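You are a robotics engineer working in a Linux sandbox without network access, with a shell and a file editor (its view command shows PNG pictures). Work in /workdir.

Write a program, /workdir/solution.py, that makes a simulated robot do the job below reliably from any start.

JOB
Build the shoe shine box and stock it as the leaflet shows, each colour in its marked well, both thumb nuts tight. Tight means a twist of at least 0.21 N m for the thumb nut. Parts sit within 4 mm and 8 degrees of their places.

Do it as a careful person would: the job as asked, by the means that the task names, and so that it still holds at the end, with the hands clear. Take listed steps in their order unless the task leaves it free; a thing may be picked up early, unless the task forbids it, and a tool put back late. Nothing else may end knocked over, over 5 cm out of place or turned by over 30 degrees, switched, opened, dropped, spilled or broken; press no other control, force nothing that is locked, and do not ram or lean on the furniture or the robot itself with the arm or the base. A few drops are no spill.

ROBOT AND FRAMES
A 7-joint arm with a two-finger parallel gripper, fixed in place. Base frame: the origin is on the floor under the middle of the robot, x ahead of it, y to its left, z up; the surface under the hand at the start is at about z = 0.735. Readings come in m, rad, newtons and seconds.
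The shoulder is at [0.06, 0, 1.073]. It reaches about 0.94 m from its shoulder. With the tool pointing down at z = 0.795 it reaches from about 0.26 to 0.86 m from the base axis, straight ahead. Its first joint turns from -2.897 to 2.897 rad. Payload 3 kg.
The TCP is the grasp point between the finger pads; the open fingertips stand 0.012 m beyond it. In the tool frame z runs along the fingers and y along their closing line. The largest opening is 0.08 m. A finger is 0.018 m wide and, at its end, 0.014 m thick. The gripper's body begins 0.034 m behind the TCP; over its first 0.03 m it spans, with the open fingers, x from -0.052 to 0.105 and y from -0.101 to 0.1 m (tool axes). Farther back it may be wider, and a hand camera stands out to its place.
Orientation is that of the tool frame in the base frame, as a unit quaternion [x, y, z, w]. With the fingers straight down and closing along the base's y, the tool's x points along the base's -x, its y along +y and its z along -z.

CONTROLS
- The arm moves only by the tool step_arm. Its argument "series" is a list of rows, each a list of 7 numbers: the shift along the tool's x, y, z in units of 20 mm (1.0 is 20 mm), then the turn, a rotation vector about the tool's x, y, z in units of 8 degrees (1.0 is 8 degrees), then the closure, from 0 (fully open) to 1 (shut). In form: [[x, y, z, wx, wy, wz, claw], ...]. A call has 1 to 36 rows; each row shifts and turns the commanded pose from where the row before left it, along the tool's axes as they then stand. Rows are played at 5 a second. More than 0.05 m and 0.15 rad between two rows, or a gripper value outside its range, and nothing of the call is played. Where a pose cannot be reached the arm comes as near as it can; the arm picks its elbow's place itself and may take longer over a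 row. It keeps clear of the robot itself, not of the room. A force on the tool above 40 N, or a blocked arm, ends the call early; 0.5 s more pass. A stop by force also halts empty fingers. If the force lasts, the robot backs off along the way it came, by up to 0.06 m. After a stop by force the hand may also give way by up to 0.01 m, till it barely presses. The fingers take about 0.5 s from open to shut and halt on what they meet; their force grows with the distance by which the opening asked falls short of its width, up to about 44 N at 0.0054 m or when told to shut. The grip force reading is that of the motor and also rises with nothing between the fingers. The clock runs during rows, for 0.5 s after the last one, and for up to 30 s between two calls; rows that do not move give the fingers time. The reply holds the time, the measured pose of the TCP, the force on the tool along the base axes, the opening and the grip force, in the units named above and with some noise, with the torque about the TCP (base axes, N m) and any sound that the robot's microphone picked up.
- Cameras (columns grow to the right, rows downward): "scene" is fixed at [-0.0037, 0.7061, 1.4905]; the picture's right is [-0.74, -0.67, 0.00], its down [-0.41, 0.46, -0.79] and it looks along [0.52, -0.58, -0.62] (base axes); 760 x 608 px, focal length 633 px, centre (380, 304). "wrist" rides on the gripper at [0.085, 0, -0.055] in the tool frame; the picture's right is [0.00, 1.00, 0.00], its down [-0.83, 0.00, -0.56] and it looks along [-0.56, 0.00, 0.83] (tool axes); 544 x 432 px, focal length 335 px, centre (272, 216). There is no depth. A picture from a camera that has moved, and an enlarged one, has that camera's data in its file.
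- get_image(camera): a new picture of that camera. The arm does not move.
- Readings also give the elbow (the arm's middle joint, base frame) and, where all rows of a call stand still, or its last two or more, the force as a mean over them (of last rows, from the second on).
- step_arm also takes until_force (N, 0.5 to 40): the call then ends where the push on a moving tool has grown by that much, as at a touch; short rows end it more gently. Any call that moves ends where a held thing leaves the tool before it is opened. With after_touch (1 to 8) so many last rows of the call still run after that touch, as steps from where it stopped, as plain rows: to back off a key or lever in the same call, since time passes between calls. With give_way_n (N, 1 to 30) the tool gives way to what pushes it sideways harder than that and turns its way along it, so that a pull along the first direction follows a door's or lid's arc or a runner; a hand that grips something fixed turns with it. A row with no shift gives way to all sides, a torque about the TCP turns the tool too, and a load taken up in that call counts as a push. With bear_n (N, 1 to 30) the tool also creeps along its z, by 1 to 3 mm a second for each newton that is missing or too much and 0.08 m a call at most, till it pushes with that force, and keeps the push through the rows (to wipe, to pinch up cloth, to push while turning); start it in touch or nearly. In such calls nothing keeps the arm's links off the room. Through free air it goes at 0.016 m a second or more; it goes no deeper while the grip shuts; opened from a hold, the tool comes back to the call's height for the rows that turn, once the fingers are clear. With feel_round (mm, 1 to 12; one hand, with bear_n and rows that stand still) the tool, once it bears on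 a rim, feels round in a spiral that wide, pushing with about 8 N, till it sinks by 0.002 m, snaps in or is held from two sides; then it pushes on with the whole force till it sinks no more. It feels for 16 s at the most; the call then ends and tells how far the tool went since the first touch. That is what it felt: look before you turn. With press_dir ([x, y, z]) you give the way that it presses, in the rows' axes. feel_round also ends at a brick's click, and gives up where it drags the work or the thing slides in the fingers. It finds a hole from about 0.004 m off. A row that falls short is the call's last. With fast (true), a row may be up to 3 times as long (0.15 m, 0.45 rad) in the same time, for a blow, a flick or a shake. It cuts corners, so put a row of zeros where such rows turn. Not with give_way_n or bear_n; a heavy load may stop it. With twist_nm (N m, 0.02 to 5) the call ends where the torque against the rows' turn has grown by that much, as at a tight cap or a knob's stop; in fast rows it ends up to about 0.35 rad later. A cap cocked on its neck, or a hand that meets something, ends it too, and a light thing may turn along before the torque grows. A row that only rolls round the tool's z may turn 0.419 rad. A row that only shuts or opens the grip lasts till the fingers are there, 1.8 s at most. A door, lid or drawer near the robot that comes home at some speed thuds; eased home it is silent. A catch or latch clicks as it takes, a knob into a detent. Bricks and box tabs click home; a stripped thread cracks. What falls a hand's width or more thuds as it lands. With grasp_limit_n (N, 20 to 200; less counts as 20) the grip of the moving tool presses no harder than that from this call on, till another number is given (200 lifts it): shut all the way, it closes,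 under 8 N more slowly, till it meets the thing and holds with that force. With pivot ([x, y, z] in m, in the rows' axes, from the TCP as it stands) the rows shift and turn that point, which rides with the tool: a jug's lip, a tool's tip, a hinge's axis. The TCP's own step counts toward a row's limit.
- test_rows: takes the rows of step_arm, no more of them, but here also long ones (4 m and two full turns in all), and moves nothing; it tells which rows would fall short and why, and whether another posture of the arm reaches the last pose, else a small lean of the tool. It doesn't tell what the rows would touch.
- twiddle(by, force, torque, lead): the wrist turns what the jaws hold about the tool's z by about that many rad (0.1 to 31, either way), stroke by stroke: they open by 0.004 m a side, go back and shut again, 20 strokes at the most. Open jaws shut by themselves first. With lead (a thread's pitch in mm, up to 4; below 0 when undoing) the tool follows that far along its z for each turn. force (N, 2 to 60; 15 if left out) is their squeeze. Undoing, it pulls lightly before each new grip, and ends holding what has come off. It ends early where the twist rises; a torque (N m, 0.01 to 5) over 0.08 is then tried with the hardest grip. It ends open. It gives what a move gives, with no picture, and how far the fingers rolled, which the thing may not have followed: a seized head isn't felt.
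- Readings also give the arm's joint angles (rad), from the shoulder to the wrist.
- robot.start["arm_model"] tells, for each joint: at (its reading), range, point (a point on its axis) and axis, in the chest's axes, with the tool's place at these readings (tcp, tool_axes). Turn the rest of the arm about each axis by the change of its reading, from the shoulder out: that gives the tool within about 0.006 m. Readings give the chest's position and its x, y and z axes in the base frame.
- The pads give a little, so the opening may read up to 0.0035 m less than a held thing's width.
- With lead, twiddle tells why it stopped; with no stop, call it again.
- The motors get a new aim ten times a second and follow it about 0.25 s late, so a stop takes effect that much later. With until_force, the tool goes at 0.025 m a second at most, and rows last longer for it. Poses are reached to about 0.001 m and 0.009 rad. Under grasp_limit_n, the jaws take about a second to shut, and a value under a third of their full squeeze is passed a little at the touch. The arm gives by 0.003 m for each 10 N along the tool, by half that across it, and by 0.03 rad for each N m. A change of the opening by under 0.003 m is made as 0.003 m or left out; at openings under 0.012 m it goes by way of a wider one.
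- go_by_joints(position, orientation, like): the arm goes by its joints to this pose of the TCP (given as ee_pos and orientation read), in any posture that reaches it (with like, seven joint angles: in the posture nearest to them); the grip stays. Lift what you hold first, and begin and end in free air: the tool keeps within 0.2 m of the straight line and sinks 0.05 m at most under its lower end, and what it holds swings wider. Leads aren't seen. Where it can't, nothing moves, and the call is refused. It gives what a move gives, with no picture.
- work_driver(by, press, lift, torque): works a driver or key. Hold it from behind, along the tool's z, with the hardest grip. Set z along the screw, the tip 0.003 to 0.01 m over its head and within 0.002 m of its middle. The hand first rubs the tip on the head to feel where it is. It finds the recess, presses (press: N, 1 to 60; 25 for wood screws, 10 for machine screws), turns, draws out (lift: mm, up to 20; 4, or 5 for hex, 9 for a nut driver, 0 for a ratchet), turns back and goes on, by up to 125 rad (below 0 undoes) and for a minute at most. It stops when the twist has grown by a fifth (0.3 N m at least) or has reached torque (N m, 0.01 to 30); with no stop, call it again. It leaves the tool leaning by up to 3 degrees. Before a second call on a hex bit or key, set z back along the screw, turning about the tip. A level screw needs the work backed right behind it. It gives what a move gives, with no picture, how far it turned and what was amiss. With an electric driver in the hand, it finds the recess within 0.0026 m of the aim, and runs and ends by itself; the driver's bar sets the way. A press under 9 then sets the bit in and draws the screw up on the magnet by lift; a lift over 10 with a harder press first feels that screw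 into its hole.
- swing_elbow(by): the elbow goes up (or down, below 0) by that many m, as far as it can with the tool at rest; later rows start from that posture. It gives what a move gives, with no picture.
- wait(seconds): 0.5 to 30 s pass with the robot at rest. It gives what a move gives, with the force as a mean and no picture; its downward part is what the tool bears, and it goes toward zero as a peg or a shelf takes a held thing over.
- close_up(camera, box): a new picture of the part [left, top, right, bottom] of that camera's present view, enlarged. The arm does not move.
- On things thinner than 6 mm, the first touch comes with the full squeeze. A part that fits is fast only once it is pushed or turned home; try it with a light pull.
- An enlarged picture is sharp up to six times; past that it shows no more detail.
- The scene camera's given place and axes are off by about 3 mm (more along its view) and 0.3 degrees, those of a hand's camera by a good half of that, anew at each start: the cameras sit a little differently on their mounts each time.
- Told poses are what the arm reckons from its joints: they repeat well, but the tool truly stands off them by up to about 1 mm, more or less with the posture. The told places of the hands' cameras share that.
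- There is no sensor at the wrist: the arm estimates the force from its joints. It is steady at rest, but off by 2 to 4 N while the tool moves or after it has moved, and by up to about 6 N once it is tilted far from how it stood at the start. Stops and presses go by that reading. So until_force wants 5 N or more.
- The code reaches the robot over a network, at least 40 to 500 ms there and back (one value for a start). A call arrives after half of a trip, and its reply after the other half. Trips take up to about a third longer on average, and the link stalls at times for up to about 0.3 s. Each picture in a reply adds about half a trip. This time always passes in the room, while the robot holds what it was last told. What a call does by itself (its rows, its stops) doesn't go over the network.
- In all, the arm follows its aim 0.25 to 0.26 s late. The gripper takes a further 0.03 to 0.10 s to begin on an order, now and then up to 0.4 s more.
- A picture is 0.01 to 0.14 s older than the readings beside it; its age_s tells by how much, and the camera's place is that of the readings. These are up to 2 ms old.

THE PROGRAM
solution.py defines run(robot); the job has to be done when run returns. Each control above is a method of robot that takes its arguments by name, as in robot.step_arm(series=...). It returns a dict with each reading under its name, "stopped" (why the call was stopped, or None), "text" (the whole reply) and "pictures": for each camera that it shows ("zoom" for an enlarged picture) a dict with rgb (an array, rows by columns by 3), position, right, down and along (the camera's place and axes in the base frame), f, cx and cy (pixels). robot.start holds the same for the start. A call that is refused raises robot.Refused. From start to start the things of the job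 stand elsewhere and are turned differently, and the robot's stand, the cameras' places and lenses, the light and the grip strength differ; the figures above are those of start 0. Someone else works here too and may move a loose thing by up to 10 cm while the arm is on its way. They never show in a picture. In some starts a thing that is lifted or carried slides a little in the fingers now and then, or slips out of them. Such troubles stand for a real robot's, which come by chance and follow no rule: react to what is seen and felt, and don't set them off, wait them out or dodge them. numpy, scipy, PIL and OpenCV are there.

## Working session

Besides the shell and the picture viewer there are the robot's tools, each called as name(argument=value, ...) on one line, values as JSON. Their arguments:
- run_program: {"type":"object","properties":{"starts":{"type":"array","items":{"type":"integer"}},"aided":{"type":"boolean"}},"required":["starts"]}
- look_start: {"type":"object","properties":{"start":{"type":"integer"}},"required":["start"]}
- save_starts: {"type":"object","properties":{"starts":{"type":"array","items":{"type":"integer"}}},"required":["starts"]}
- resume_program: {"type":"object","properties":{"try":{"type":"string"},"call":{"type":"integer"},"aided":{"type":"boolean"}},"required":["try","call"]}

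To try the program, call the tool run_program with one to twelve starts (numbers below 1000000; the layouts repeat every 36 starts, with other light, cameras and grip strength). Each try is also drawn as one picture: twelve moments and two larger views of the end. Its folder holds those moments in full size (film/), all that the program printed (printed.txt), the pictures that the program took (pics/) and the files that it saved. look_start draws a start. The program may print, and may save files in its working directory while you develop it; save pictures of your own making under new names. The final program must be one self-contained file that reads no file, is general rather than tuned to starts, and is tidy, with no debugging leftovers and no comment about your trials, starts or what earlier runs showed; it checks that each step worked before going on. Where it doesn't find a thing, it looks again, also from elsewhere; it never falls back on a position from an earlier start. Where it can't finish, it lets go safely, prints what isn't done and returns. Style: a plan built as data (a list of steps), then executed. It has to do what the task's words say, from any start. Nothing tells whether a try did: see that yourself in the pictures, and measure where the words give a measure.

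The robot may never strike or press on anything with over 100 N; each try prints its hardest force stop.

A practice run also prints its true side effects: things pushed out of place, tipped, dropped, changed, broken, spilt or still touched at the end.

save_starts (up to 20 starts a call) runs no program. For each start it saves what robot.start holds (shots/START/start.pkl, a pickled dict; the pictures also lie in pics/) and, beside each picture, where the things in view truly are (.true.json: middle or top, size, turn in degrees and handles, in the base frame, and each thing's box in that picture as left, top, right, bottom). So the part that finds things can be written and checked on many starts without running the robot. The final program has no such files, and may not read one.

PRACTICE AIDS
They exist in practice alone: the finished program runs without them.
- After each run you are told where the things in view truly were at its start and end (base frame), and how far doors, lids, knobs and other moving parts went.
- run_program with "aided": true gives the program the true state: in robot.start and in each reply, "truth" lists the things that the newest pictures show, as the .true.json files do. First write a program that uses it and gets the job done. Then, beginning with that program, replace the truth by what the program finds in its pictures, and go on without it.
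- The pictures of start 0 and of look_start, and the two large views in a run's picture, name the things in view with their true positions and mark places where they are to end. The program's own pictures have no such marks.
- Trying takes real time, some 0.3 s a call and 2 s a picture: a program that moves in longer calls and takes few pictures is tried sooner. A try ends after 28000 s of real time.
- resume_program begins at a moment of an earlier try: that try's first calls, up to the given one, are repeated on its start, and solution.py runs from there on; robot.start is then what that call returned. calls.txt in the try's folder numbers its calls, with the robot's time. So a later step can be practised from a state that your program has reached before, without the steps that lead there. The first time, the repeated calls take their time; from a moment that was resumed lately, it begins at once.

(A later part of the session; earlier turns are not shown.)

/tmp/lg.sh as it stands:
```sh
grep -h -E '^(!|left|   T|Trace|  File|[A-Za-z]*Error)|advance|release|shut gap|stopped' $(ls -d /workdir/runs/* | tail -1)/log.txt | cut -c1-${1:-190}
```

```bash
cd /workdir && sh /tmp/lg.sh 150 | grep -E '^!!|advance|left|Error' | grep -v -E 'lost green|dropped|next' | head -50
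```

```text
   #482 advance green end panel at [-425.5 50.6 7.2 | -0.13 0.02 86.91] cpu 3
!! #493 an end panel into its slots: the place is out of reach
!! #501 STAGED DROP 2 [([-79.0, 58.0, 52.0], 0), ([51.0, 110.0, -1.0], 97)]
!! #595 an end panel into its slots: the green end panel is nowhere to be seen
   #618 advance green end panel at [-423.2 51.9 23.8 | -70.44 -89.90 91.33] cpu 22
!! #618 make room green end panel
!! #618 push green end panel gap 80 n 7 move [-11.6 -25.5 49.1 | -30.15 1.55 -6.29]
!! #631 an end panel into its slots: the green end panel has left the fingers
   #645 advance green end panel at [-433.5 81.4 19.5 | -65.47 -92.03 92.52] cpu 109
!! #645 make room green end panel
!! #645 an end panel into its slots: there is no way to take the green end panel
   #658 advance green end panel at [-433.6 81.5 19.9 | -65.66 -92.14 92.47] cpu 262
!! #658 make room green end panel
!! #658 an end panel into its slots: there is no way to take the green end panel
left [13] calls 662 cpu 421
```

```bash
cd /workdir; ls; wc -l src/*.py; cat dev/build.sh; cat src/z_run.py; cat src/y_job.py
```

```text
__pycache__
dev
pics
runs
shots
solution.py
src
start0
   127 src/a_head.py
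   170 src/b_shapes.py
   145 src/c_arm.py
   159 src/d_sight.py
   218 src/e_search.py
   253 src/f_things.py
   367 src/g_plan.py
   343 src/h_scene.py
   447 src/i_work.py
    50 src/y_job.py
     5 src/z_run.py
  2284 total
# usage: [RESUME=state] [FIRST=n] [LAST=n] [EXTRA=file] sh dev/build.sh
cd /workdir
( cat src/[a-y]_*.py; echo "RESUME='$RESUME'; FIRST=${FIRST:-0}; LAST=${LAST:-99}; CAP=${CAP:-1300}; DROP=[$DROP]; SKIP=[$SKIP]"; cat dev/harness.py; [ -n "$EXTRA" ] && cat $EXTRA ) > solution.py
python -m py_compile solution.py


def run(robot):
    things = [Thing(kind, paint) for kind, paints in STOCK.items() for paint in paints]
    Worker(Scene(Arm(robot), things)).carry_out(PLAN)


# ---------------------------------------------------------------------------------------------- the job

@dataclass(eq=False)
class Step:
    """An action, the kind of part for it, its seat as a function of the scene, and the spot that shows which paint goes there."""
    name: str
    action: object
    kind: Kind = None
    seat: object = None
    mark: np.ndarray = None

    def goals(self, scene):
        return Goals(self.seat(scene) @ spin(around(self.kind.spins)), 0, self.kind.drops, self.kind.grips)


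def at(x, y, z, degrees=0):
    return lambda scene: scene.base @ flat(x * MM, y * MM, degrees * DEG, z * MM)


def between_cleats(scene):
    a, b = (thing.pose[:3, 3] for thing in scene.things if thing.kind is SIDES)
    return flat(*(a + b)[:2] / 2, heading(a - b), scene.base[2, 3] + 14 * MM)


def dot(x, y, z, radius):
    return ring(radius, z, x, y, 8) * MM


STOCK = {TINS: ["black", "brown", "cream"], BOTTLES: ["blue", "white"], DAUBERS: ["black", "brown", "cream"], SIDES: ["red"] * 2,
         DIVIDERS: ["yellow"], ENDS: ["green"] * 2, RESTS: ["black"], NUTS: ["yellow"] * 2}

PLAN = [
    Step("finding the base and the parts", Worker.look_round),
    *[Step("a tin into its well", Worker.fit_in, TINS, at(x, y, 28), dot(x, y, 28, 7)) for x, y in TIN_WELLS],
    *[Step("a bottle into its well", Worker.fit_in, BOTTLES, at(x, y, 14), dot(x + 26, y, 30.3, 1.5)) for x, y in BOTTLE_WELLS],
    *[Step("a dauber into its well", Worker.fit_in, DAUBERS, at(x, y, 14), dot(x + 16, y, 30.3, 1.5)) for x, y in DAUBER_WELLS],
    Step("checking the stock", Worker.review),
    Step("the far side panel, cleats inward", Worker.fit_in, SIDES, at(0, 75.1, 14, 180)),
    Step("the near side panel, cleats inward", Worker.fit_in, SIDES, at(0, -75.1, 14)),
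    Step("the divider between the cleats", Worker.fit_in, DIVIDERS, between_cleats),
    *[Step("an end panel into its slots", Worker.fit_in, ENDS, at(x, 0, 14, 90)) for x in (145.15, -145.15)],
    Step("checking the walls", Worker.review),
    Step("the foot rest onto the studs", Worker.fit_in, RESTS, at(0, 0, 139)),
    *[step for x, y in STUDS for step in (Step("a thumb nut onto its stud", Worker.fit_in, NUTS, at(x, y, 151 + THREAD / MM)),
                                          Step("a thumb nut tight", Worker.tighten, NUTS, at(x, y, 151)))],
    Step("the first nut still tight", Worker.tighten, NUTS, at(*STUDS[0], 151)),
    Step("the hand clear", Worker.withdraw),
]
```

```bash
cd /workdir; cat src/a_head.py src/b_shapes.py src/c_arm.py
```

```text
"""Builds and stocks the shoe shine box in the order of its leaflet.

Every thing is a known shape whose pose is fitted to the hand camera's pictures. Grasps are chosen by sampling
and checked for reach and clearance; a part is aligned by eye just above its place and then set down by touch.
Lengths are in metres, angles in radians, poses are 4 x 4 matrices in the base frame.
"""
import itertools
from collections import Counter, namedtuple
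from dataclasses import dataclass, field

import cv2
import numpy as np
from scipy.optimize import linear_sum_assignment
from scipy.spatial import ConvexHull
from scipy.spatial.transform import Rotation

MM = 0.001
DEG = np.pi / 180
TABLE = 0.735
OPEN = 0.08
X, Y, Z = np.eye(3)


class Trouble(Exception):
    """A step did not go as meant; it may be tried again."""


# ---------------------------------------------------------------------------------------------- geometry

def unit(v):
    return v / np.maximum(np.linalg.norm(v, axis=-1, keepdims=True), 1e-12)


def turn(vector):
    """Rotation matrices of rotation vectors."""
    vector = np.asarray(vector, float)
    return Rotation.from_rotvec(vector.reshape(-1, 3)).as_matrix().reshape(vector.shape[:-1] + (3, 3))


def turn_vector(R):
    return Rotation.from_matrix(R.reshape(-1, 3, 3)).as_rotvec().reshape(R.shape[:-2] + (3,))


def pose(p=(0, 0, 0), R=np.eye(3)):
    p, R = np.asarray(p, float), np.asarray(R, float)
    T = np.zeros(np.broadcast_shapes(p.shape[:-1], R.shape[:-2]) + (4, 4))
    T[..., :3, :3], T[..., :3, 3], T[..., 3, 3] = R, p, 1
    return T


def spin(angle, axis=Z):
    return pose(R=turn(np.multiply.outer(angle, axis)))


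def flat(x, y, yaw, z=TABLE):
    return pose(np.stack(np.broadcast_arrays(x, y, z), -1)) @ spin(yaw)


def inverse(T):
    R = np.swapaxes(T[..., :3, :3], -1, -2)
    return pose(-(R @ T[..., :3, 3:])[..., 0], R)


def carry(T, points):
    """Points (n, 3) of a frame, expressed in the frame's parent."""
    return points @ np.swapaxes(T[..., :3, :3], -1, -2) + T[..., None, :3, 3]


def place(T, point):
    return T[..., :3, :3] @ np.asarray(point, float) + T[..., :3, 3]


def shifted(T, by):
    return pose(by) @ T


def nudged(T, step):
    """The pose moved by a shift and a rotation vector, both in its own axes."""
    return T @ pose(step[..., :3], turn(step[..., 3:]))


def between(A, B, share):
    share = np.asarray(share, float)[..., None]
    return pose(A[:3, 3] + share * (B[:3, 3] - A[:3, 3]), A[:3, :3] @ turn(share * turn_vector(A[:3, :3].T @ B[:3, :3])))


def gap_between(A, B):
    """Distance and angle from one pose to another."""
    return np.linalg.norm(A[:3, 3] - B[:3, 3]), np.linalg.norm(turn_vector(A[:3, :3].T @ B[:3, :3]))


def steps_between(A, B, stride):
    """Poses from A on to B, at most stride and 0.12 rad apart."""
    distance, angle = gap_between(A, B)
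    count = int(np.ceil(max(distance / stride, angle / 0.12, 1)))
    return between(A, B, np.arange(1, count + 1) / count)


def heading(v):
    return np.arctan2(v[..., 1], v[..., 0])


def level(angle):
    return np.stack([np.cos(angle), np.sin(angle), np.zeros_like(angle)], -1)


def angle_between(a, b):
    return np.arccos(np.clip((unit(a) * unit(b)).sum(-1), -1, 1))


def tip_onto(a, b):
    """The smallest rotation that takes direction a to direction b."""
    return turn(unit(np.cross(a, b) + 1e-9 * Y) * angle_between(a, b)[..., None])


def grid(*axes):
    return [a.ravel() for a in np.meshgrid(*axes, indexing="ij")]


def around(count):
    return np.arange(count) * 2 * np.pi / count


def tool_axes(yaw, lean=0.0):
    """Fingers down, the camera looking towards yaw, the fingertips swung that way by lean."""
    return turn(np.multiply.outer(yaw, Z)) @ turn(np.multiply.outer(np.pi - lean, Y))



# ---------------------------------------------------------------------------------------------- shapes

def box(xs, ys, zs):
    return np.stack(grid(xs, ys, zs), 1).astype(float)


def ring(radius, z, x=0, y=0, count=24):
    return radius * level(around(count)) + (x, y, z)


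def lathe(profile, x=0, y=0):
    """The pieces of a turned body, from its (radius, height) pairs."""
    return [np.concatenate([ring(*low, x, y), ring(*high, x, y)]) for low, high in zip(profile, profile[1:]) if high[1] > low[1]]


def slab(outline, zs):
    """A level plate from one half of its outline."""
    return np.concatenate([box((x,), (-y, y), zs) for x, y in outline])


def mirrored(corners, xs=(1, -1), ys=(1, -1)):
    return [corners * (x, y, 1) for x in xs for y in ys]


class Shape:
    """A rigid thing, given in millimetres as convex pieces.

    The edges of its blocks, the outline of its turned profile, its circles (radius, z, x, y) and its printed
    circles show in pictures; plain pieces only take up room.
    """

    def __init__(self, blocks=(), profile=(), circles=(), printed=(), plain=(), spacing=5):
        self.profile = np.array(profile, float).reshape(-1, 2) * MM
        self.spacing = spacing * MM
        hulls = [ConvexHull(corners * MM) for corners in [*blocks, *lathe(profile), *plain]]
        self.planes = [np.unique(np.round(hull.equations, 7) + 0.0, axis=0) for hull in hulls]
        self.bounds = np.array([(hull.min_bound, hull.max_bound) for hull in hulls])
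        self.low, self.high = self.bounds[:, 0].min(0), self.bounds[:, 1].max(0)
        self.middle = (self.low + self.high) / 2
        self.corners = np.concatenate([hull.points for hull in hulls])
        creases = [crease for hull, planes in zip(hulls[:len(blocks)], self.planes) for crease in self._creases(hull, planes)]
        self.rims = np.concatenate([np.zeros((0, 3, 3)), *creases, *self._turned_rims()])
        lines = [np.column_stack([c[:, 0], unit(np.cross(c[:, 1], c[:, 2])), np.zeros(len(c))]) for c in creases]
        for circle in [*profile, *circles, *printed]:
            points = ring(*circle, count=max(10, int(7 * circle[0] / spacing)) + 8 * bool(profile)) * MM
            lines.append(np.column_stack([points, unit(np.cross(Z, points - points.mean(0))), [circle in printed] * len(points)]))
        self.lines = np.concatenate([np.zeros((0, 7)), *lines])
        self.skin, self.normals = self._skin(hulls)

    def _line(self, a, b):
        count = max(2, int(np.linalg.norm(b - a) / self.spacing))
        return a + (b - a) * ((np.arange(count) + 0.8) / (count + 0.6))[:, None]

    def _creases(self, hull, planes):
        """For each edge of a block, points on it with the normals of the two faces that meet there."""
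        on = (np.abs(hull.points @ planes[:, :3].T + planes[:, 3]) < 0.01 * MM).astype(int)
        for i, j in np.argwhere(np.triu(on @ on.T, 1) >= 2):
            faces = planes[on[i] * on[j] > 0][:2, :3]
            yield np.array([(point, *faces) for point in self._line(hull.points[i], hull.points[j])])

    def _turned_rims(self):
        """The same for the turned profile, taken as a body of twenty facets."""
        corners = np.array([(r, 0, z) for r, z in self.profile])
        if len(corners) == 0:
            return
        normals = np.array([-Z, *unit(np.cross(Y, np.diff(corners, axis=0))), Z])
        rims = [(corner, below, above) for corner, below, above in zip(corners, normals, normals[1:]) if np.cross(above, below)[1] > 0]
        for a, b, normal in zip(corners, corners[1:], normals[1:]):
            if b[2] > a[2]:
                rims += [(point, *turn(np.outer([-9 * DEG, 9 * DEG], Z)) @ normal) for point in self._line(a, b)]
        yield from carry(spin(around(20)), np.reshape(rims, (-1, 3))).reshape(20, -1, 3, 3)

    def _skin(self, hulls):
        """Points spread over the outer surface, with their normals."""
        rows = []
        for hull in hulls:
            for corners, plane in zip(hull.points[hull.simplices], hull.equations):
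                count = int(np.ptp(corners, axis=0).max() / self.spacing * 2) + 2
                a, b = grid(*[np.linspace(0, 1, count)] * 2)
                points = np.stack([a, b, 1 - a - b], 1)[a + b < 1.001] @ corners
                rows.append(np.hstack([points, np.tile(plane[:3], (len(points), 1))]))
        rows = np.concatenate(rows)
        rows = rows[self.distance(rows[:, :3] + 0.3 * MM * rows[:, 3:]) > 0.1 * MM]
        rows = rows[np.argsort(-np.linalg.norm(rows[:, :3] - self.middle, axis=1), kind="stable")]
        cells = np.round(np.hstack([(rows[:, :3] - self.middle) / self.spacing, rows[:, 3:] * 0.75]))
        rows = rows[np.unique(cells, axis=0, return_index=True)[1]]
        return rows[:, :3], rows[:, 3:]

    def distance(self, points, within=0.02):
        """How far points lie outside, never overestimated and capped at within."""
        distance = np.full(len(points), within)
        near = np.flatnonzero(((points > self.low - within) & (points < self.high + within)).all(1))
        for planes, (low, high) in zip(self.planes, self.bounds):
            close = near[((points[near] > low - within) & (points[near] < high + within)).all(1)]
            distance[close] = np.minimum(distance[close], (points[close] @ planes[:, :3].T + planes[:, 3]).max(1))
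        return distance

    def hides(self, eye, points, margin=-0.3 * MM):
        """Which points the shape, grown by margin, hides from the eye."""
        hidden = np.zeros(len(points), bool)
        for planes in self.planes:
            slope = (points - eye) @ planes[:, :3].T
            crossing = (margin - planes[:, :3] @ eye - planes[:, 3]) / np.where(slope == 0, 1e-12, slope)
            enters, leaves = np.where(slope < 0, crossing, 0).max(1), np.where(slope < 0, 1, crossing).min(1)
            hidden |= np.maximum(enters, 0) < np.minimum(leaves, 1)
        return hidden

    def edges(self, eye):
        """Points on the edges that the eye sees, the edges' directions, and which are printed lines."""
        lines = [self.lines]
        for (r0, z0), (r1, z1) in zip(self.profile, self.profile[1:]):
            cosine = (r0 + (r1 - r0) * (eye[2] - z0) / (z1 - z0)) / np.hypot(*eye[:2]) if z1 > z0 else 1
            for side in (1, -1) if abs(cosine) < 1 else ():
                out = level(heading(eye) + side * np.arccos(cosine))
                a, b = r0 * out + z0 * Z, r1 * out + z1 * Z
                lines.append([(*point, *unit(b - a), 0) for point in self._line(a, b)])
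        lines = np.concatenate(lines)
        lines = lines[~self.hides(eye, lines[:, :3], -0.15 * MM)]
        return lines[:, :3], lines[:, 3:6], lines[:, 6] > 0


TIN_WELLS = [(88, 0), (38, 36), (38, -36)]
BOTTLE_WELLS = [(-88, 34), (-88, -34)]
DAUBER_WELLS = [(-38, 0), (-38, 42), (-38, -42)]
STUDS = [(-122, 0), (122, 0)]
POST = [((133.4, 140.45), (63.3, 70.35)), ((133.4, 157), (79.8, 87)), ((149.85, 157), (63.3, 87)), ((140.45, 152), (70.2, 82))]

BASE = Shape(
    blocks=[box((-160, 160), (-90, 90), (0, 13)), box((-112, -14), (-62, 62), (13, 30)), box((9, 115), (-63, 63), (13, 35.7)),
            *[piece for xs, ys in POST for piece in mirrored(box(xs, ys, (13, 67.8)))]],
    circles=[*[(22.85, 35.7, *well) for well in TIN_WELLS], *[(15.7, 30, *well) for well in BOTTLE_WELLS],
             *[(7.63, 30, *well) for well in DAUBER_WELLS], *[(4, 30.3, x + 26, y) for x, y in BOTTLE_WELLS],
             *[(4, 30.3, x + 16, y) for x, y in DAUBER_WELLS]],
    plain=[*[piece for stud in STUDS for piece in lathe([(5, 13), (5, 167)], *stud)],
           *mirrored(box((140.8, 156.6), (70.6, 86.6), (13, 68.2)))], spacing=6)
TIN = Shape(profile=[(21.9, 1.2), (22, 10.9), (21.9, 20.4)], printed=[(17.8, 21)], plain=lathe([(20.5, 0), (20.5, 21)]), spacing=3.5)
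LID = Shape(profile=[(22, 10.9), (21.8, 20.7)], spacing=4)
BOTTLE = Shape(profile=[(15, 2), (15, 62), (8.8, 70.5), (10.4, 74), (10.4, 91.5)], plain=lathe([(13, 0), (14, 2)]), spacing=3.5)
DAUBER = Shape(profile=[(6.9, 1.5), (6.9, 50), (12, 57.8), (12, 72.4), (9.8, 72.4), (10.5, 87.5)], plain=lathe([(5.5, 0), (6, 2)]),
               spacing=3.5)
BRUSH = Shape(profile=[(12, 60), (12, 72.4), (10.5, 87.5)], spacing=4)
NUT = Shape(profile=[(9, 0), (9, 4.9), (14.7, 4.9), (14.7, 16)], circles=[(4.3, 16), (4.3, 0)], spacing=3)
SIDE = Shape(blocks=[box((-139, 139), (-4, 4), (0, 52)), *mirrored(box((4.7, 11.4), (4, 10), (0, 52)), ys=[1])])
SIDE_PLATE = Shape(blocks=[box((-139, 139), (-4, 4), (0, 52))])
DIVIDER = Shape(blocks=[box((-70, 70), (-4, 4), (0, 52))])
END = Shape(blocks=[np.concatenate([box((-68.5, 68.5), (-4, 4), (0, 56)), box((-30, 30), (-4, 4), (125,))])])
SOLE_PLATES = [slab([(-82.3, 4), (-78.5, 12), (-71, 20), (-44.7, 20)], (12, 17.3)),
               slab([(-20, 15), (35, 24.3), (72, 17), (81, 10), (86, 3)], (12, 17))]
SOLE = Shape(blocks=[np.concatenate(SOLE_PLATES)])
REST = Shape(blocks=[box((-155, 155), (-27, 27), (0, 12)), *SOLE_PLATES], circles=[(4.85, 12, *stud) for stud in STUDS], spacing=3.5)

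# The rack's frame is that of the foot rest in it. A slot is its panel, its middle and how far from that its two pairs of jaws stand.
SLOTS = [(SIDE, 0, -103, 110), (SIDE, 0, -148, 110), (DIVIDER, 0, -60, 50), (END, 79, 58, 45), (END, -79, 58, 45)]
RACK = Shape(blocks=[box((-160, 160), (-170, 80), (-18, -10))], spacing=8,
             plain=[jaw + (x, y, 0) for _, x, y, out in SLOTS for jaw in mirrored(box((out - 11.5, out + 11.5), (5, 10.5), (-10, 4)))])
TRAY = Shape(blocks=[box((-125, 125), (-160, 160), (0, 8)), box((-95, 95), (28, 62), (8, 24.5))],
             circles=[(8, 24.5, x, 45) for x in (-70, 0, 70)], spacing=8)
LEAFLET = Shape(blocks=[np.concatenate([box((-210, 210), (0, 1), (4,)), box((-210, 210), (147, 148), (260,))])],
                plain=[np.concatenate([box((-210, 210), (2, 175), (0,)), box((-210, 210), (149,), (258,))])], spacing=25)
LEAFLET_FOOT = Shape(blocks=[np.concatenate([box((-210, 210), (0, 1), (4,)), box((-210, 210), (55, 56), (100,))])], spacing=10)

FINGER = Shape(plain=[box((-9, 9), (0, 14), (-7, 12)),
                      np.concatenate([box((-9, 9), (1, 15), (-7,)), box((-10.5, 10.5), (2, 27), (-25, -34))])], spacing=5)
PALM = Shape(plain=[np.concatenate([box((-19, 19), (-101, 101), (-34,)), box((-26, 26), (-102, 102), (-60, -112)),
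                                    box((-31.6, 31.6), (-40, 40), (-100, -112))]),
                    box((-53, -29), (-16, 16), (-83, -46))], spacing=11)
CAMERA = Shape(plain=[box((73, 108), (-13, 13), (-83, -49)),
                      np.concatenate([box((25, 35), (-5, 5), (-99, -89)), box((75, 85), (-5, 5), (-77, -67))])], spacing=11)

# ---------------------------------------------------------------------------------------------- the arm

class Chain:
    """Kinematics of the arm, for many postures at once."""

    REST = np.array([0, 0, 0, 2.2, 0, 1.0, 0])

    def __init__(self, model, chest):
        self.at, self.axes = np.array(model["at"]), unit(np.array(model["axis"]))
        self.points = np.array(model["point"]) + chest
        self.low, self.high = np.array(model["range"]).T
        self.tool = pose(np.array(model["tcp"]) + chest, Rotation.from_matrix(np.transpose(model["tool_axes"])).as_matrix())
        self.shoulder = self.points[0]
        self.cross = np.cross(np.eye(3), self.axes[:, None])

    def forward(self, q):
        """Tool poses, and each joint's point and axis."""
        R, p = np.tile(np.eye(3), (len(q), 1, 1)), np.zeros((len(q), 3))
        points, axes = [], []
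        for K, point, axis, angle in zip(self.cross, self.points, self.axes, (q - self.at).T[..., None, None]):
            points.append(R @ point + p)
            axes.append(R @ axis)
            R = R @ (np.eye(3) + np.sin(angle) * K + (1 - np.cos(angle)) * (K @ K))
            p = points[-1] - R @ point
        return pose(p, R) @ self.tool, np.stack(points, 1), np.stack(axes, 1)

    def solve(self, goals, q, rounds=25, relax=0.0):
        """Postures near q that reach the goals, and which of them do. Relax keeps the joints off their stops."""
        q = np.array(np.broadcast_to(q, (len(goals), 7)))
        for left in range(rounds, -1, -1):
            T, points, axes = self.forward(q)
            spins = 0.3 * turn_vector(goals[:, :3, :3] @ np.swapaxes(T[:, :3, :3], 1, 2))
            error = np.concatenate([goals[:, :3, 3] - T[:, :3, 3], spins], 1)
            if left == 0:
                return q, np.linalg.norm(error, axis=1) < 0.5 * MM
            J = np.concatenate([np.cross(axes, T[:, None, :3, 3] - points), 0.3 * axes], 2)
            pull = np.maximum(self.low + 0.5 - q, 0) - np.maximum(q - self.high + 0.5, 0)
            pull[:, 2] -= 0.3 * q[:, 2]
            pull *= relax * (left > 5)
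            rest = error - np.einsum("nij,ni->nj", J, pull)
            step = pull + (J @ np.linalg.solve(np.swapaxes(J, 1, 2) @ J + 2e-4 * np.eye(6), rest[..., None]))[..., 0]
            q = np.clip(q + step / np.maximum(1, np.abs(step).max(1, keepdims=True) / 0.4), self.low, self.high)

    def postures(self, goals):
        """An elbow-up posture for each goal, and how far its joints keep from their stops (below 0: no reach)."""
        best, room = np.zeros((len(goals), 7)), np.full(len(goals), -1.0)
        for roll in (0.0, 1.5, -1.5):
            todo = np.flatnonzero(room < 0.25)
            if len(todo) == 0:
                break
            q = np.tile(self.REST, (len(todo), 1))
            q[:, 0], q[:, 4] = heading(place(goals[todo], -0.2 * Z) - self.shoulder), roll
            off = np.swapaxes(self.forward(q)[0][:, :3, :3], 1, 2) @ goals[todo, :3, :3]
            twist = np.arctan2(off[:, 1, 0] - off[:, 0, 1], off[:, 0, 0] + off[:, 1, 1])
            middle = (self.low[6] + self.high[6]) / 2
            q[:, 6] = (twist - middle + np.pi) % (2 * np.pi) - np.pi + middle
            q, reached = self.solve(goals[todo], q, 30, relax=0.4)
            found = np.where(reached, self.room(q), -1)
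            better = found > room[todo]
            best[todo[better]], room[todo[better]] = q[better], found[better]
        return best, room

    def room(self, q):
        """The least angle left to a stop; a nearly straight elbow and a far swung one count as stops."""
        stops = np.minimum(q - self.low, self.high - q).min(-1)
        return np.minimum.reduce([stops, q[..., 3] - 0.55, 1.9 - np.abs(q[..., 2]), 1.9 - np.abs(q[..., 4]) + 0.6])


class Arm:
    """Moves the tool to poses. Rows are steps from the commanded pose, so that pose is kept beside the measured one."""

    def __init__(self, robot):
        self.robot = robot
        self.chain = Chain(robot.start["arm_model"], np.round(robot.start["chest position"], 3))
        self.claw, self.trim = 0.0, np.eye(3)
        self.note(robot.start)
        self.aim = self.before = self.tool

    def note(self, reply):
        self.reply = reply
        self.q, self.gap = np.array(reply["joint angles"]), reply["finger_gap"]
        self.force = np.array(reply.get("mean force", reply["ft_force"]))
        told = Rotation.from_quat(reply["orientation"]).as_matrix()
        finer = self.chain.forward(self.q[None])[0][0, :3, :3]
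        self.read_axes = finer if np.abs(finer - told).max() < 0.006 else told
        self.tool = pose(reply["ee_pos"], self.read_axes @ self.trim)
        return reply["stopped"]

    def retrim(self, axes):
        """Takes the tool's axes from a finer source; later readings go on from there."""
        self.trim, self.tool = self.read_axes.T @ axes, pose(self.tool[:3, 3], axes)

    def call(self, control, **arguments):
        self.before = self.tool
        try:
            return self.note(getattr(self.robot, control)(**arguments))
        except self.robot.Refused as refusal:
            raise Trouble(f"{control} was refused: {refusal}") from None

    def follow(self, poses, **options):
        """Plays one row for each pose; returns why it stopped early, if it did."""
        for first in range(0, len(poses), 36):
            rows = []
            for T in poses[first:first + 36]:
                step = inverse(self.aim) @ T
                rows.append([*(step[:3, 3] / 0.02).tolist(), *(turn_vector(step[:3, :3]) / (8 * DEG)).tolist(), self.claw])
                self.aim = T
            try:
                stopped = self.call("step_arm", series=rows, **options)
            finally:
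                distance, angle = gap_between(self.aim, self.tool)
                if distance > 2.5 * MM or angle > 0.02:
                    self.aim = self.tool
            if stopped:
                self.aim = self.tool
                return stopped
        return None

    def move(self, goal, stride=0.03, rest=0, **options):
        """A straight move, eased in and out where it is long."""
        way = list(steps_between(self.aim, goal, stride))
        if stride > 0.01 and gap_between(self.aim, goal)[0] > 0.015:
            way = [between(self.aim, way[0], 0.35), *way[:-1], between(goal, [self.aim, *way][-2], 0.3), goal]
        return self.follow(way + [goal] * rest, **options)

    def jump(self, q):
        """Goes to a posture by the joints, or, if that is refused, by rows along the same way."""
        way = self.chain.forward(np.linspace(self.q, q, 3 + int(np.abs(q - self.q).sum() / 0.12)))[0]
        goal = way[-1]
        try:
            stopped = self.call("go_by_joints", position=goal[:3, 3].tolist(), like=q.tolist(),
                                orientation=Rotation.from_matrix(goal[:3, :3]).as_quat().tolist())
        except Trouble:
            return self.follow([T for a, b in zip(way, way[1:]) for T in steps_between(a, b, 0.045)])
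        self.aim = self.tool if stopped or gap_between(goal, self.tool)[0] > 2.5 * MM else goal
        return stopped

    def grip(self, gap, rows=1, **options):
        self.claw = float(np.clip(1 - gap / OPEN, 0, 1))
        return self.follow([self.aim] * rows, **options)

    def pause(self, seconds=0.5):
        self.call("wait", seconds=seconds)
```

```bash
cd /workdir; cat src/h_scene.py
```

```text
# ---------------------------------------------------------------------------------------------- keeping track

# Places to look at, as (x, y) in the base's frame, swing from the line of the arm and slant, in degrees.
RACK_SIGHTS = [(-0.37, 0, 0, 30), (-0.37, 0, 40, 12), (-0.37, 0, -55, 15)]
STOCK_SIGHTS = [(0.3, 0, -45, 30), (0.33, 0.12, 0, 25), (0.33, -0.1, 0, 5), (0.35, 0, 45, 25), (0.2, 0.1, 20, 10)]
BASE_SIGHTS = [(0, 0, 90, 30), (0, 0, 0, 5), (0, 0, 0, 45), (0, 0, -90, 30)]
REVIEW_SIGHTS = [(0, 0, 60, 15), (0, 0, -60, 15)]
SURE = 0.45
PILE = 0.155


class Scene:
    """What is known of the table and of the hand's load, and the moves through free air to learn more."""

    def __init__(self, arm, things):
        self.arm, self.things = arm, things
        self.fixtures, self.marks = {}, {}
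        self.held = self.in_hand = self.as_taken = self.grips = None
        self.floor = TABLE + 0.27
        self.first_picture = arm.robot.start["pictures"]["wrist"]
        self.lens = self.told_lens = inverse(arm.tool) @ camera_pose(self.first_picture)

    @property
    def base(self):
        return self.fixtures[BASE]

    @property
    def load(self):
        return self.arm.tool @ self.in_hand

    def standing(self, *without):
        return [thing for thing in self.things if thing.pose is not None and thing is not self.held and thing not in without]

    def loose(self, *without):
        return [thing for thing in self.standing(*without) if thing.step is None]

    def solids(self, *without):
        return [(shape, T) for shape, T in self.fixtures.items() if shape not in without] + [t.solid for t in self.standing(*without)]

    def blockers(self, *without):
        """What may hide things from the camera, the hand's load included."""
        load = [(self.held.kind.shape, self.load)] if self.held and self.held not in without else []
        return [(shape, T) for shape, T in self.solids(*without) if shape not in (RACK, TRAY, LEAFLET)] + load

    def spheres(self):
        load = np.zeros((0, 3)) if self.held is None else carry(self.in_hand, self.held.kind.shape.skin[::3])
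        return np.concatenate([hand_points(self.arm.gap), np.column_stack([load, np.zeros(len(load))])])

    def lying_on(self, shape, T, *without):
        """The loose things that the shape would meet if it were lifted from the pose T."""
        return in_the_way(self.loose(*without), shifted(T, np.outer(np.arange(0.01, 0.1, 0.008), Z)), part_points(shape), -3 * MM)

    def on_tray(self, thing):
        """Poses on the emptiest spots of the tray, upright or lying, with their costs."""
        shape, shoulder = thing.kind.shape, self.arm.chain.shoulder
        spots = carry(self.fixtures[TRAY], box(np.linspace(-90, 90, 7), (-125, -100, -75, -50, -25, 105, 125), (8,)) * MM)
        room = clearance(pose(spots), np.array([[0, 0, 0.03, 0]]), self.solids(thing, TRAY), 0, 0.12)
        costs = 25 * (0.12 - room) + 6 * np.abs(np.linalg.norm((spots - shoulder)[:, :2], axis=1) - 0.55)
        costs += 2.0 * (np.linalg.norm(spots - thing.centre, axis=1) < 0.05) + 3 * (not thing.kind.round)
        yaws = spin(heading(self.fixtures[TRAY][:3, 0]) + around(8))
        lying = [(T @ spin(tilt * DEG, Y), tilt / 22) for T in yaws for tilt in thing.kind.lying]
        attitudes = [(pose(), 0), *lying] if thing.kind.round else [(T, 0) for T in yaws]
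        for spot in leaders(spots[:, None], -costs, 0.07, 3):
            for T, cost in attitudes:
                yield shifted(T, spots[spot] - place(T, shape.middle) * (1, 1, 0) - carry(T, shape.corners)[:, 2].min() * Z), costs[spot] + cost

    def resting_places(self, thing, away=0.0):
        """The free poses, on the tray or in the rack and this far away, in which the thing may be set aside, and their costs."""
        shape = thing.kind.shape
        places = list(self.on_tray(thing)) if TRAY in self.fixtures else []
        if RACK in self.fixtures:
            places += [(T, 0) for T in in_rack(shape, self.fixtures[RACK])] + [(T, 4) for T in on_end_in_rack(shape, self.fixtures[RACK])]
        others = self.solids(thing, RACK)
        free = [(T, cost) for T, cost in places if clearance(shifted(T, 4 * MM * Z), part_points(shape), others, 0) > 3 * MM]
        free = [(T, cost + 4 * sum(np.abs(T - U)[:, 2:].max() < 0.03 for U in thing.rests))
                for T, cost in free if np.linalg.norm(place(T, shape.middle) - thing.centre) >= away]
        if not free:
            raise Trouble(f"there is no room to set the {thing} aside")
        return (np.array(part) for part in zip(*free))

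    def resting_goals(self, thing, then=None, away=0.0):
        """The resting places as goals; if other goals are to follow, those from which one move leads there, or None."""
        kind, (poses, costs) = thing.kind, self.resting_places(thing, away)
        if then:
            moves = [plan_pick(self.arm.chain, kind, T, then, self.solids(thing)) for T in poses]
            costs = costs + [move.cost if move else np.inf for move in moves]
        useful, spins = np.isfinite(costs), spin(around(8 if kind.round else 1))
        if not useful.any():
            return None
        costs = np.repeat(costs[useful] - costs.min(), len(spins))
        return Goals((poses[useful, None] @ spins).reshape(-1, 4, 4), costs, (0,), [*kind.grips, *kind.spare_grips])

    def stages(self, thing, goals):
        """The goals, then the resting places that are one, two and three moves short of them."""
        for _ in range(4):
            yield goals
            goals = self.resting_goals(thing, goals)
            if goals is None:
                return

    # Moving

    def rise(self):
        """Lifts the hand till it and its load pass over everything."""
        way = Z if self.held else way_up(self.arm.aim)
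        lift = rise(self.arm.aim, self.spheres(), 0) / way[2]
        if lift > 3 * MM:
            self.check(self.arm.move(shifted(self.arm.aim, lift * way)))

    def travel(self, q):
        for stop in route(self.arm.chain, self.arm.q, q, self.spheres(), self.solids(), self.floor):
            self.check(self.arm.jump(stop))

    def lose(self, thing, near):
        thing.pose, thing.near, thing.step = None, near, None

    def miss(self, thing):
        """Notes that the thing is not where it was taken to be."""
        thing.misses.append(thing.centre)
        self.lose(thing, thing.centre if thing.near is None else thing.near)

    def check(self, stopped=None):
        """Raises if the load has gone or a move was stopped."""
        if self.held and self.arm.gap < self.grips.width - 5.5 * MM:
            thing, self.held = self.held, None
            ends = np.array([place(T @ self.in_hand, thing.kind.shape.middle) for T in (self.arm.before, self.arm.tool)])
            self.lose(thing, ends.mean(0))
            thing.guesses = [T for T in thing.guesses if np.abs(place(T, thing.kind.shape.middle) - ends)[:, :2].max() < 0.03]
            raise Trouble(f"the {thing} has left the fingers")
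        if stopped:
            raise Trouble(f"the arm was stopped: {stopped}")

    # Looking

    def picture(self, points=None):
        """A view from where the hand stands, enlarged on the points if there are any."""
        arm, box = self.arm, None
        if points is not None:
            size = np.array(self.first_picture["rgb"].shape[1::-1])
            pixels = np.clip(View(self.first_picture, arm.tool, arm.gap, self.lens).project(points), 0, size)
            share = np.clip((np.ptp(pixels, axis=0) / size).max(), 0.2, 1)
            corner = np.clip((pixels.min(0) + pixels.max(0) - share * size) / 2, 0, (1 - share) * size)
            box = [int(v) for v in (*corner, *(corner + share * size))] if share < 0.85 else None
        reply = arm.robot.close_up(camera="wrist", box=box) if box else arm.robot.get_image(camera="wrist")
        picture = reply["pictures"]["zoom" if box else "wrist"]
        arm.retrim((camera_pose(picture) @ inverse(self.told_lens))[:3, :3])
        return View(picture, arm.tool, arm.gap, self.lens)

    def gaze(self, target, swing, slant, distance, points=None):
        """The view of a target from about this swing, slant (degrees) and distance, in a list; none if out of reach."""
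        chain = self.arm.chain
        farther, share, more = grid((0, 0.05, 0.12), (1, 0.7, 0.4), (0, 10, -10, 20, 30))
        axes = tool_axes(heading(target - chain.shoulder) + share * swing * DEG, (slant + more) * DEG)
        tools = pose(target, axes @ turn(np.pi / 2 * Z)) @ pose(np.outer(-distance - farther, Z)) @ inverse(self.lens)
        q, room = chain.postures(tools)
        free = (room > 0.08) & (clearance(tools, self.spheres(), self.solids(), self.floor, 0.03) > 0.02)
        free &= arm_clearance(chain, q, self.solids()) > 0.035
        if not free.any():
            return []
        self.travel(q[np.where(free, 20 * farther + 3 * (1 - share) + np.abs(more) / 15, np.inf).argmin()])
        self.arm.pause()
        return [self.picture(points)]

    def tour(self, sights, distance=0.42):
        return [view for x, y, *angles in sights for view in self.gaze(place(self.base, (x, y, 0.025)), *angles, distance)]

    def find_flat(self, shape, survey, **search):
        """The best fit of a shape that lies level, either way round."""
        poses = [T @ spin(angle) for T in survey.by_outline(shape, **search) for angle in (0, np.pi)]
        return max((fit(shape, T, survey.views, [8, 8, 0, 0, 0, 3], reaches=(8, 5, 3)) for T in poses), key=lambda f: f.quality)

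    def find_base(self):
        """Sweeps the table ever more widely till the base shows, and returns the views."""
        shoulder, views = self.arm.chain.shoulder, []
        ahead = heading(self.arm.tool[:3, 3] - shoulder)
        for swings in ((0, -40, 40), (20, -20), (65, -65), (90, -90)):
            for swing in swings:
                views += self.gaze(np.append((shoulder + 0.58 * level(ahead + swing * DEG))[:2], TABLE), 0, 20, 0.58)
            found = self.find_flat(BASE, Survey(views), count=3)
            if found.quality > SURE:
                self.fixtures[BASE] = found.pose
                return views
        raise Trouble("the base is nowhere to be seen")

    def find_leaflet(self, views):
        """The leaflet stands in the way behind the base; the hand keeps high unless it is found."""
        attitudes = turn(np.outer(heading(self.base[:3, 0]) + np.linspace(-0.6, 0.6, 9), Z))
        spots = carry(self.base, box(np.linspace(-0.3, 0.3, 11), np.linspace(0.12, 0.42, 6), (0.05,)))
        poses, _ = Survey(views, 0).by_paint(Look(LEAFLET_FOOT, attitudes, (0, 0, 1)), "white", spots, 5)
        found = max((fit(LEAFLET, T, views, [8, 8, 0, 0, 0, 3], reaches=(8, 5, 3)) for T in poses), key=lambda f: f.quality)
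        if found.quality > SURE:
            self.fixtures[LEAFLET], self.floor = found.pose, HIGH - 0.03

    def read_marks(self, steps, views):
        """Notes for each of the steps, all of one kind, the paint that its well is marked with."""
        paints = [thing.paint for thing in self.things if thing.kind is steps[0].kind]
        shown = np.zeros((len(steps), len(paints)))
        for view in views:
            maps = paint_maps(view)[1]
            for row, step in enumerate(steps):
                points = carry(self.base, step.mark)
                pixels = view.project(points[view.shows(points, self.blockers(BASE))])[None]
                shown[row] += [sample(maps[paint], pixels).sum() if pixels.size else 0 for paint in paints]
        for row, column in zip(*linear_sum_assignment(shown / (shown.sum(1, keepdims=True) + 500), maximize=True)):
            self.marks[steps[row]] = paints[column]

    def hints(self, kind):
        """The poses in which the rack or a well would hold a part of this kind."""
        wells = [step.seat(self) for step in self.marks if step.kind is kind]
        return [*wells, *(in_rack(kind.shape, self.fixtures[RACK]) if RACK in self.fixtures else ())]

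    def identify(self, survey, things):
        identify(survey, [t for t in things if t.pose is None], self.solids(RACK, TRAY), self.hints)

    def explore(self, plan):
        """Finds the base, learns how the camera sits, and finds everything else."""
        self.check(self.arm.move(shifted(self.arm.aim, max(TABLE + 0.41 - self.arm.aim[2, 3], 0) * Z)))
        sweep = self.find_base()
        rack, stock = self.tour(RACK_SIGHTS), self.tour(STOCK_SIGHTS)
        self.find_leaflet(sweep + stock[-1:] + rack[:1])
        near = self.tour(BASE_SIGHTS, 0.3)
        found, mount = calibrate(self.base, sweep + rack + stock + near, [])
        self.fixtures[BASE], self.lens = found.pose, self.lens @ mount
        rack, stock = Survey(rack), Survey(stock)
        tray = self.find_flat(TRAY, stock, avoid=[self.base], count=3)
        rest = self.find_flat(REST, rack, heights=[0.018], avoid=[self.base])
        if tray.quality > SURE:
            self.fixtures[TRAY] = tray.pose
        if rest.quality > SURE:
            self.fixtures[RACK] = next(t for t in self.things if t.kind is RESTS).pose = rest.pose
        for survey, is_round in ((rack, False), (stock, True)):
            self.identify(survey, [t for t in self.things if t.kind.round == is_round])
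        for kind in dict.fromkeys(step.kind for step in plan if step.mark is not None):
            self.read_marks([step for step in plan if step.kind is kind], near)

    def search(self, thing):
        """Looks round where the thing was last, then all over the table, and yields whenever it has a pose to try."""
        if thing.pose is not None:
            yield
        while thing.guesses:
            thing.pose = thing.guesses.pop()
            yield
        places = [] if thing.near is None else [np.append(thing.near[:2], TABLE + 0.02)]
        places += list(carry(self.base, box((0.3, 0.5, 0, -0.36), (0.12, -0.12), (0.02,))))
        for target in sorted(places, key=lambda p: np.linalg.norm(p - places[0])):
            views = [view for angles in ((-60, 22), (0, 12), (60, 22)) for view in self.gaze(target, *angles, 0.4)]
            for survey in [Survey(views, PILE)] * 2 if views else ():
                self.identify(survey, self.things)
                if thing.pose is None:
                    break
                yield

    # Measuring

    def refit(self, thing, views, millimetres=3, degrees=5):
        return fit(thing.kind.shape, thing.pose, views, thing.kind.leeway(millimetres, degrees), self.blockers(thing), (4, 2.5, 1.5, 1.5))

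    def locate(self, thing, views):
        """The best fit near the thing's pose. The nearest one stands unless one round it is better."""
        kind, blockers, found = thing.kind, self.blockers(thing), self.refit(thing, views)
        starts = kind.neighbours(thing.pose)
        if kind.panel and len(views) > 1:
            covers, _ = Survey(views, PILE).by_cover(kind.plate, thing.paint, thing.centre[None], 4, blockers)
            starts += [U for T in covers for U in kind.lookalikes(T)]
        for _ in range(3):
            other = best_fit(kind.shape, starts, views, kind.leeway(4, 6), blockers)
            other = fit(kind.shape, other.pose, views, kind.leeway(1, 1), blockers, (1.5,))
            if other.weight < found.weight + (0.01 if kind.panel else 0.025):
                break
            found, starts = other, kind.neighbours(other.pose)
        return found._replace(pose=kind.upright(found.pose))

    def surroundings(self, thing, margin):
        shape = thing.kind.shape
        return carry(thing.pose, box(*np.transpose([shape.low - margin, shape.high + margin])))

    def inspect(self, thing):
        """Measures a thing from two sides, or three if it isn't upright, and searches for it if it has gone."""
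        for _ in self.search(thing):
            sights = [(-50, 25), (50, 25)] if thing.pose[2, 2] > 0.99 else [(-55, 22), (0, 45), (55, 22)]
            distance, points = 0.3 if thing.kind.round else 0.36, self.surroundings(thing, 0.04)
            views = [view for angles in sights for view in self.gaze(thing.centre, *angles, distance, points)]
            found = self.locate(thing, views) if views else None
            others = [t.solid for t in self.standing(thing)]
            if found and found.quality > thing.kind.sure and overlap(thing.kind.shape, found.pose, others) < 0.2:
                thing.pose, thing.guesses = found.pose, []
                if angle_between(thing.pose[:3, 2], Z) < 3 * DEG:
                    thing.pose = pose(thing.pose[:3, 3], tip_onto(thing.pose[:3, 2], Z) @ thing.pose[:3, :3])
                    thing.pose = self.refit(thing, views, 1, 0).pose
                return views
            self.miss(thing)
        raise Trouble(f"the {thing} is nowhere to be seen")

    def set_base(self, T):
        """What is in the base goes along with it."""
        change = T @ inverse(self.base)
        self.fixtures[BASE] = T
        for thing in self.things:
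            if thing.step:
                thing.pose = change @ thing.pose

    def refit_base(self, views):
        """Measures the base anew, and finds it again if it has been moved; returns whether enough of it showed."""
        found = fit(BASE, self.base, views, [2, 2, 2, 0.1, 0.1, 0.5], self.blockers(BASE), (3, 2, 1.2))
        if found.count <= 60:
            return False
        farther = fit(BASE, self.base, views, [5, 5, 1, 0.1, 0.1, 2], self.blockers(BASE), (8, 5, 3, 2, 1.2))
        found = farther if farther.quality > found.quality + 0.03 else found
        if found.quality < SURE:
            self.rise()
            views = self.tour(BASE_SIGHTS)
            poses = [T @ spin(np.pi * (T[:3, 0] @ self.base[:3, 0] < 0)) for T in Survey(views).by_outline(BASE, count=8)]
            for T in poses:
                self.set_base(T)
                again = fit(BASE, T, views, [8, 8, 0, 0, 0, 3], self.blockers(BASE), (8, 5, 3))
                found = max(found, again, key=lambda f: f.quality)
            self.set_base(found.pose)
            raise Trouble("the base was not where it had been")
        self.set_base(found.pose)
        return True

    def refit_load(self, views, margin=0.05):
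        """Measures how the held thing sits in the fingers, taking it to have slid or swung only if that fits better by the margin."""
        kind, tool = self.held.kind, self.arm.tool
        up = unit(Z - tool[:3, 1] * tool[2, 1])
        pinch = pose(place(tool, 4 * MM * Z), np.column_stack([np.cross(tool[:3, 1], up), tool[:3, 1], up]))
        steady, loose = ([2, 0.7, 0.05, 0.3, 0.2, 0], [3, 0.7, 4, 0.3, 5, 0]) if kind.round else (
            [0.05, 0.7, 0.05, 0, 0.03, 0.1], [0.25, 0.7, 4, 0, 5, 0.1])
        if self.grips.holds is None:
            loose[0], margin = 3, 0
        fits = [fit(kind.shape, T, views, steady, (), (3, 2, 1.5, 1), inverse(T) @ pinch) for T in (tool @ self.as_taken, self.load)]
        found = max(fits, key=lambda f: f.quality)
        starts, centre = [found.pose], inverse(found.pose) @ pinch
        if found.quality < kind.sure + 0.2:
            sink, swing = grid(np.array([0, 4, 8, 13]) * MM, np.array([0, 5, -5, 11, -11, 19, -19, 30, -30]) * DEG)
            starts = pinch @ pose(np.outer(-sink, Z)) @ spin(swing, Y) @ inverse(centre)
        slid = best_fit(kind.shape, starts, views, loose, (), centre)
        if slid.quality > found.quality + margin:
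            found = slid
        self.in_hand = inverse(tool) @ found.pose
        return found
```

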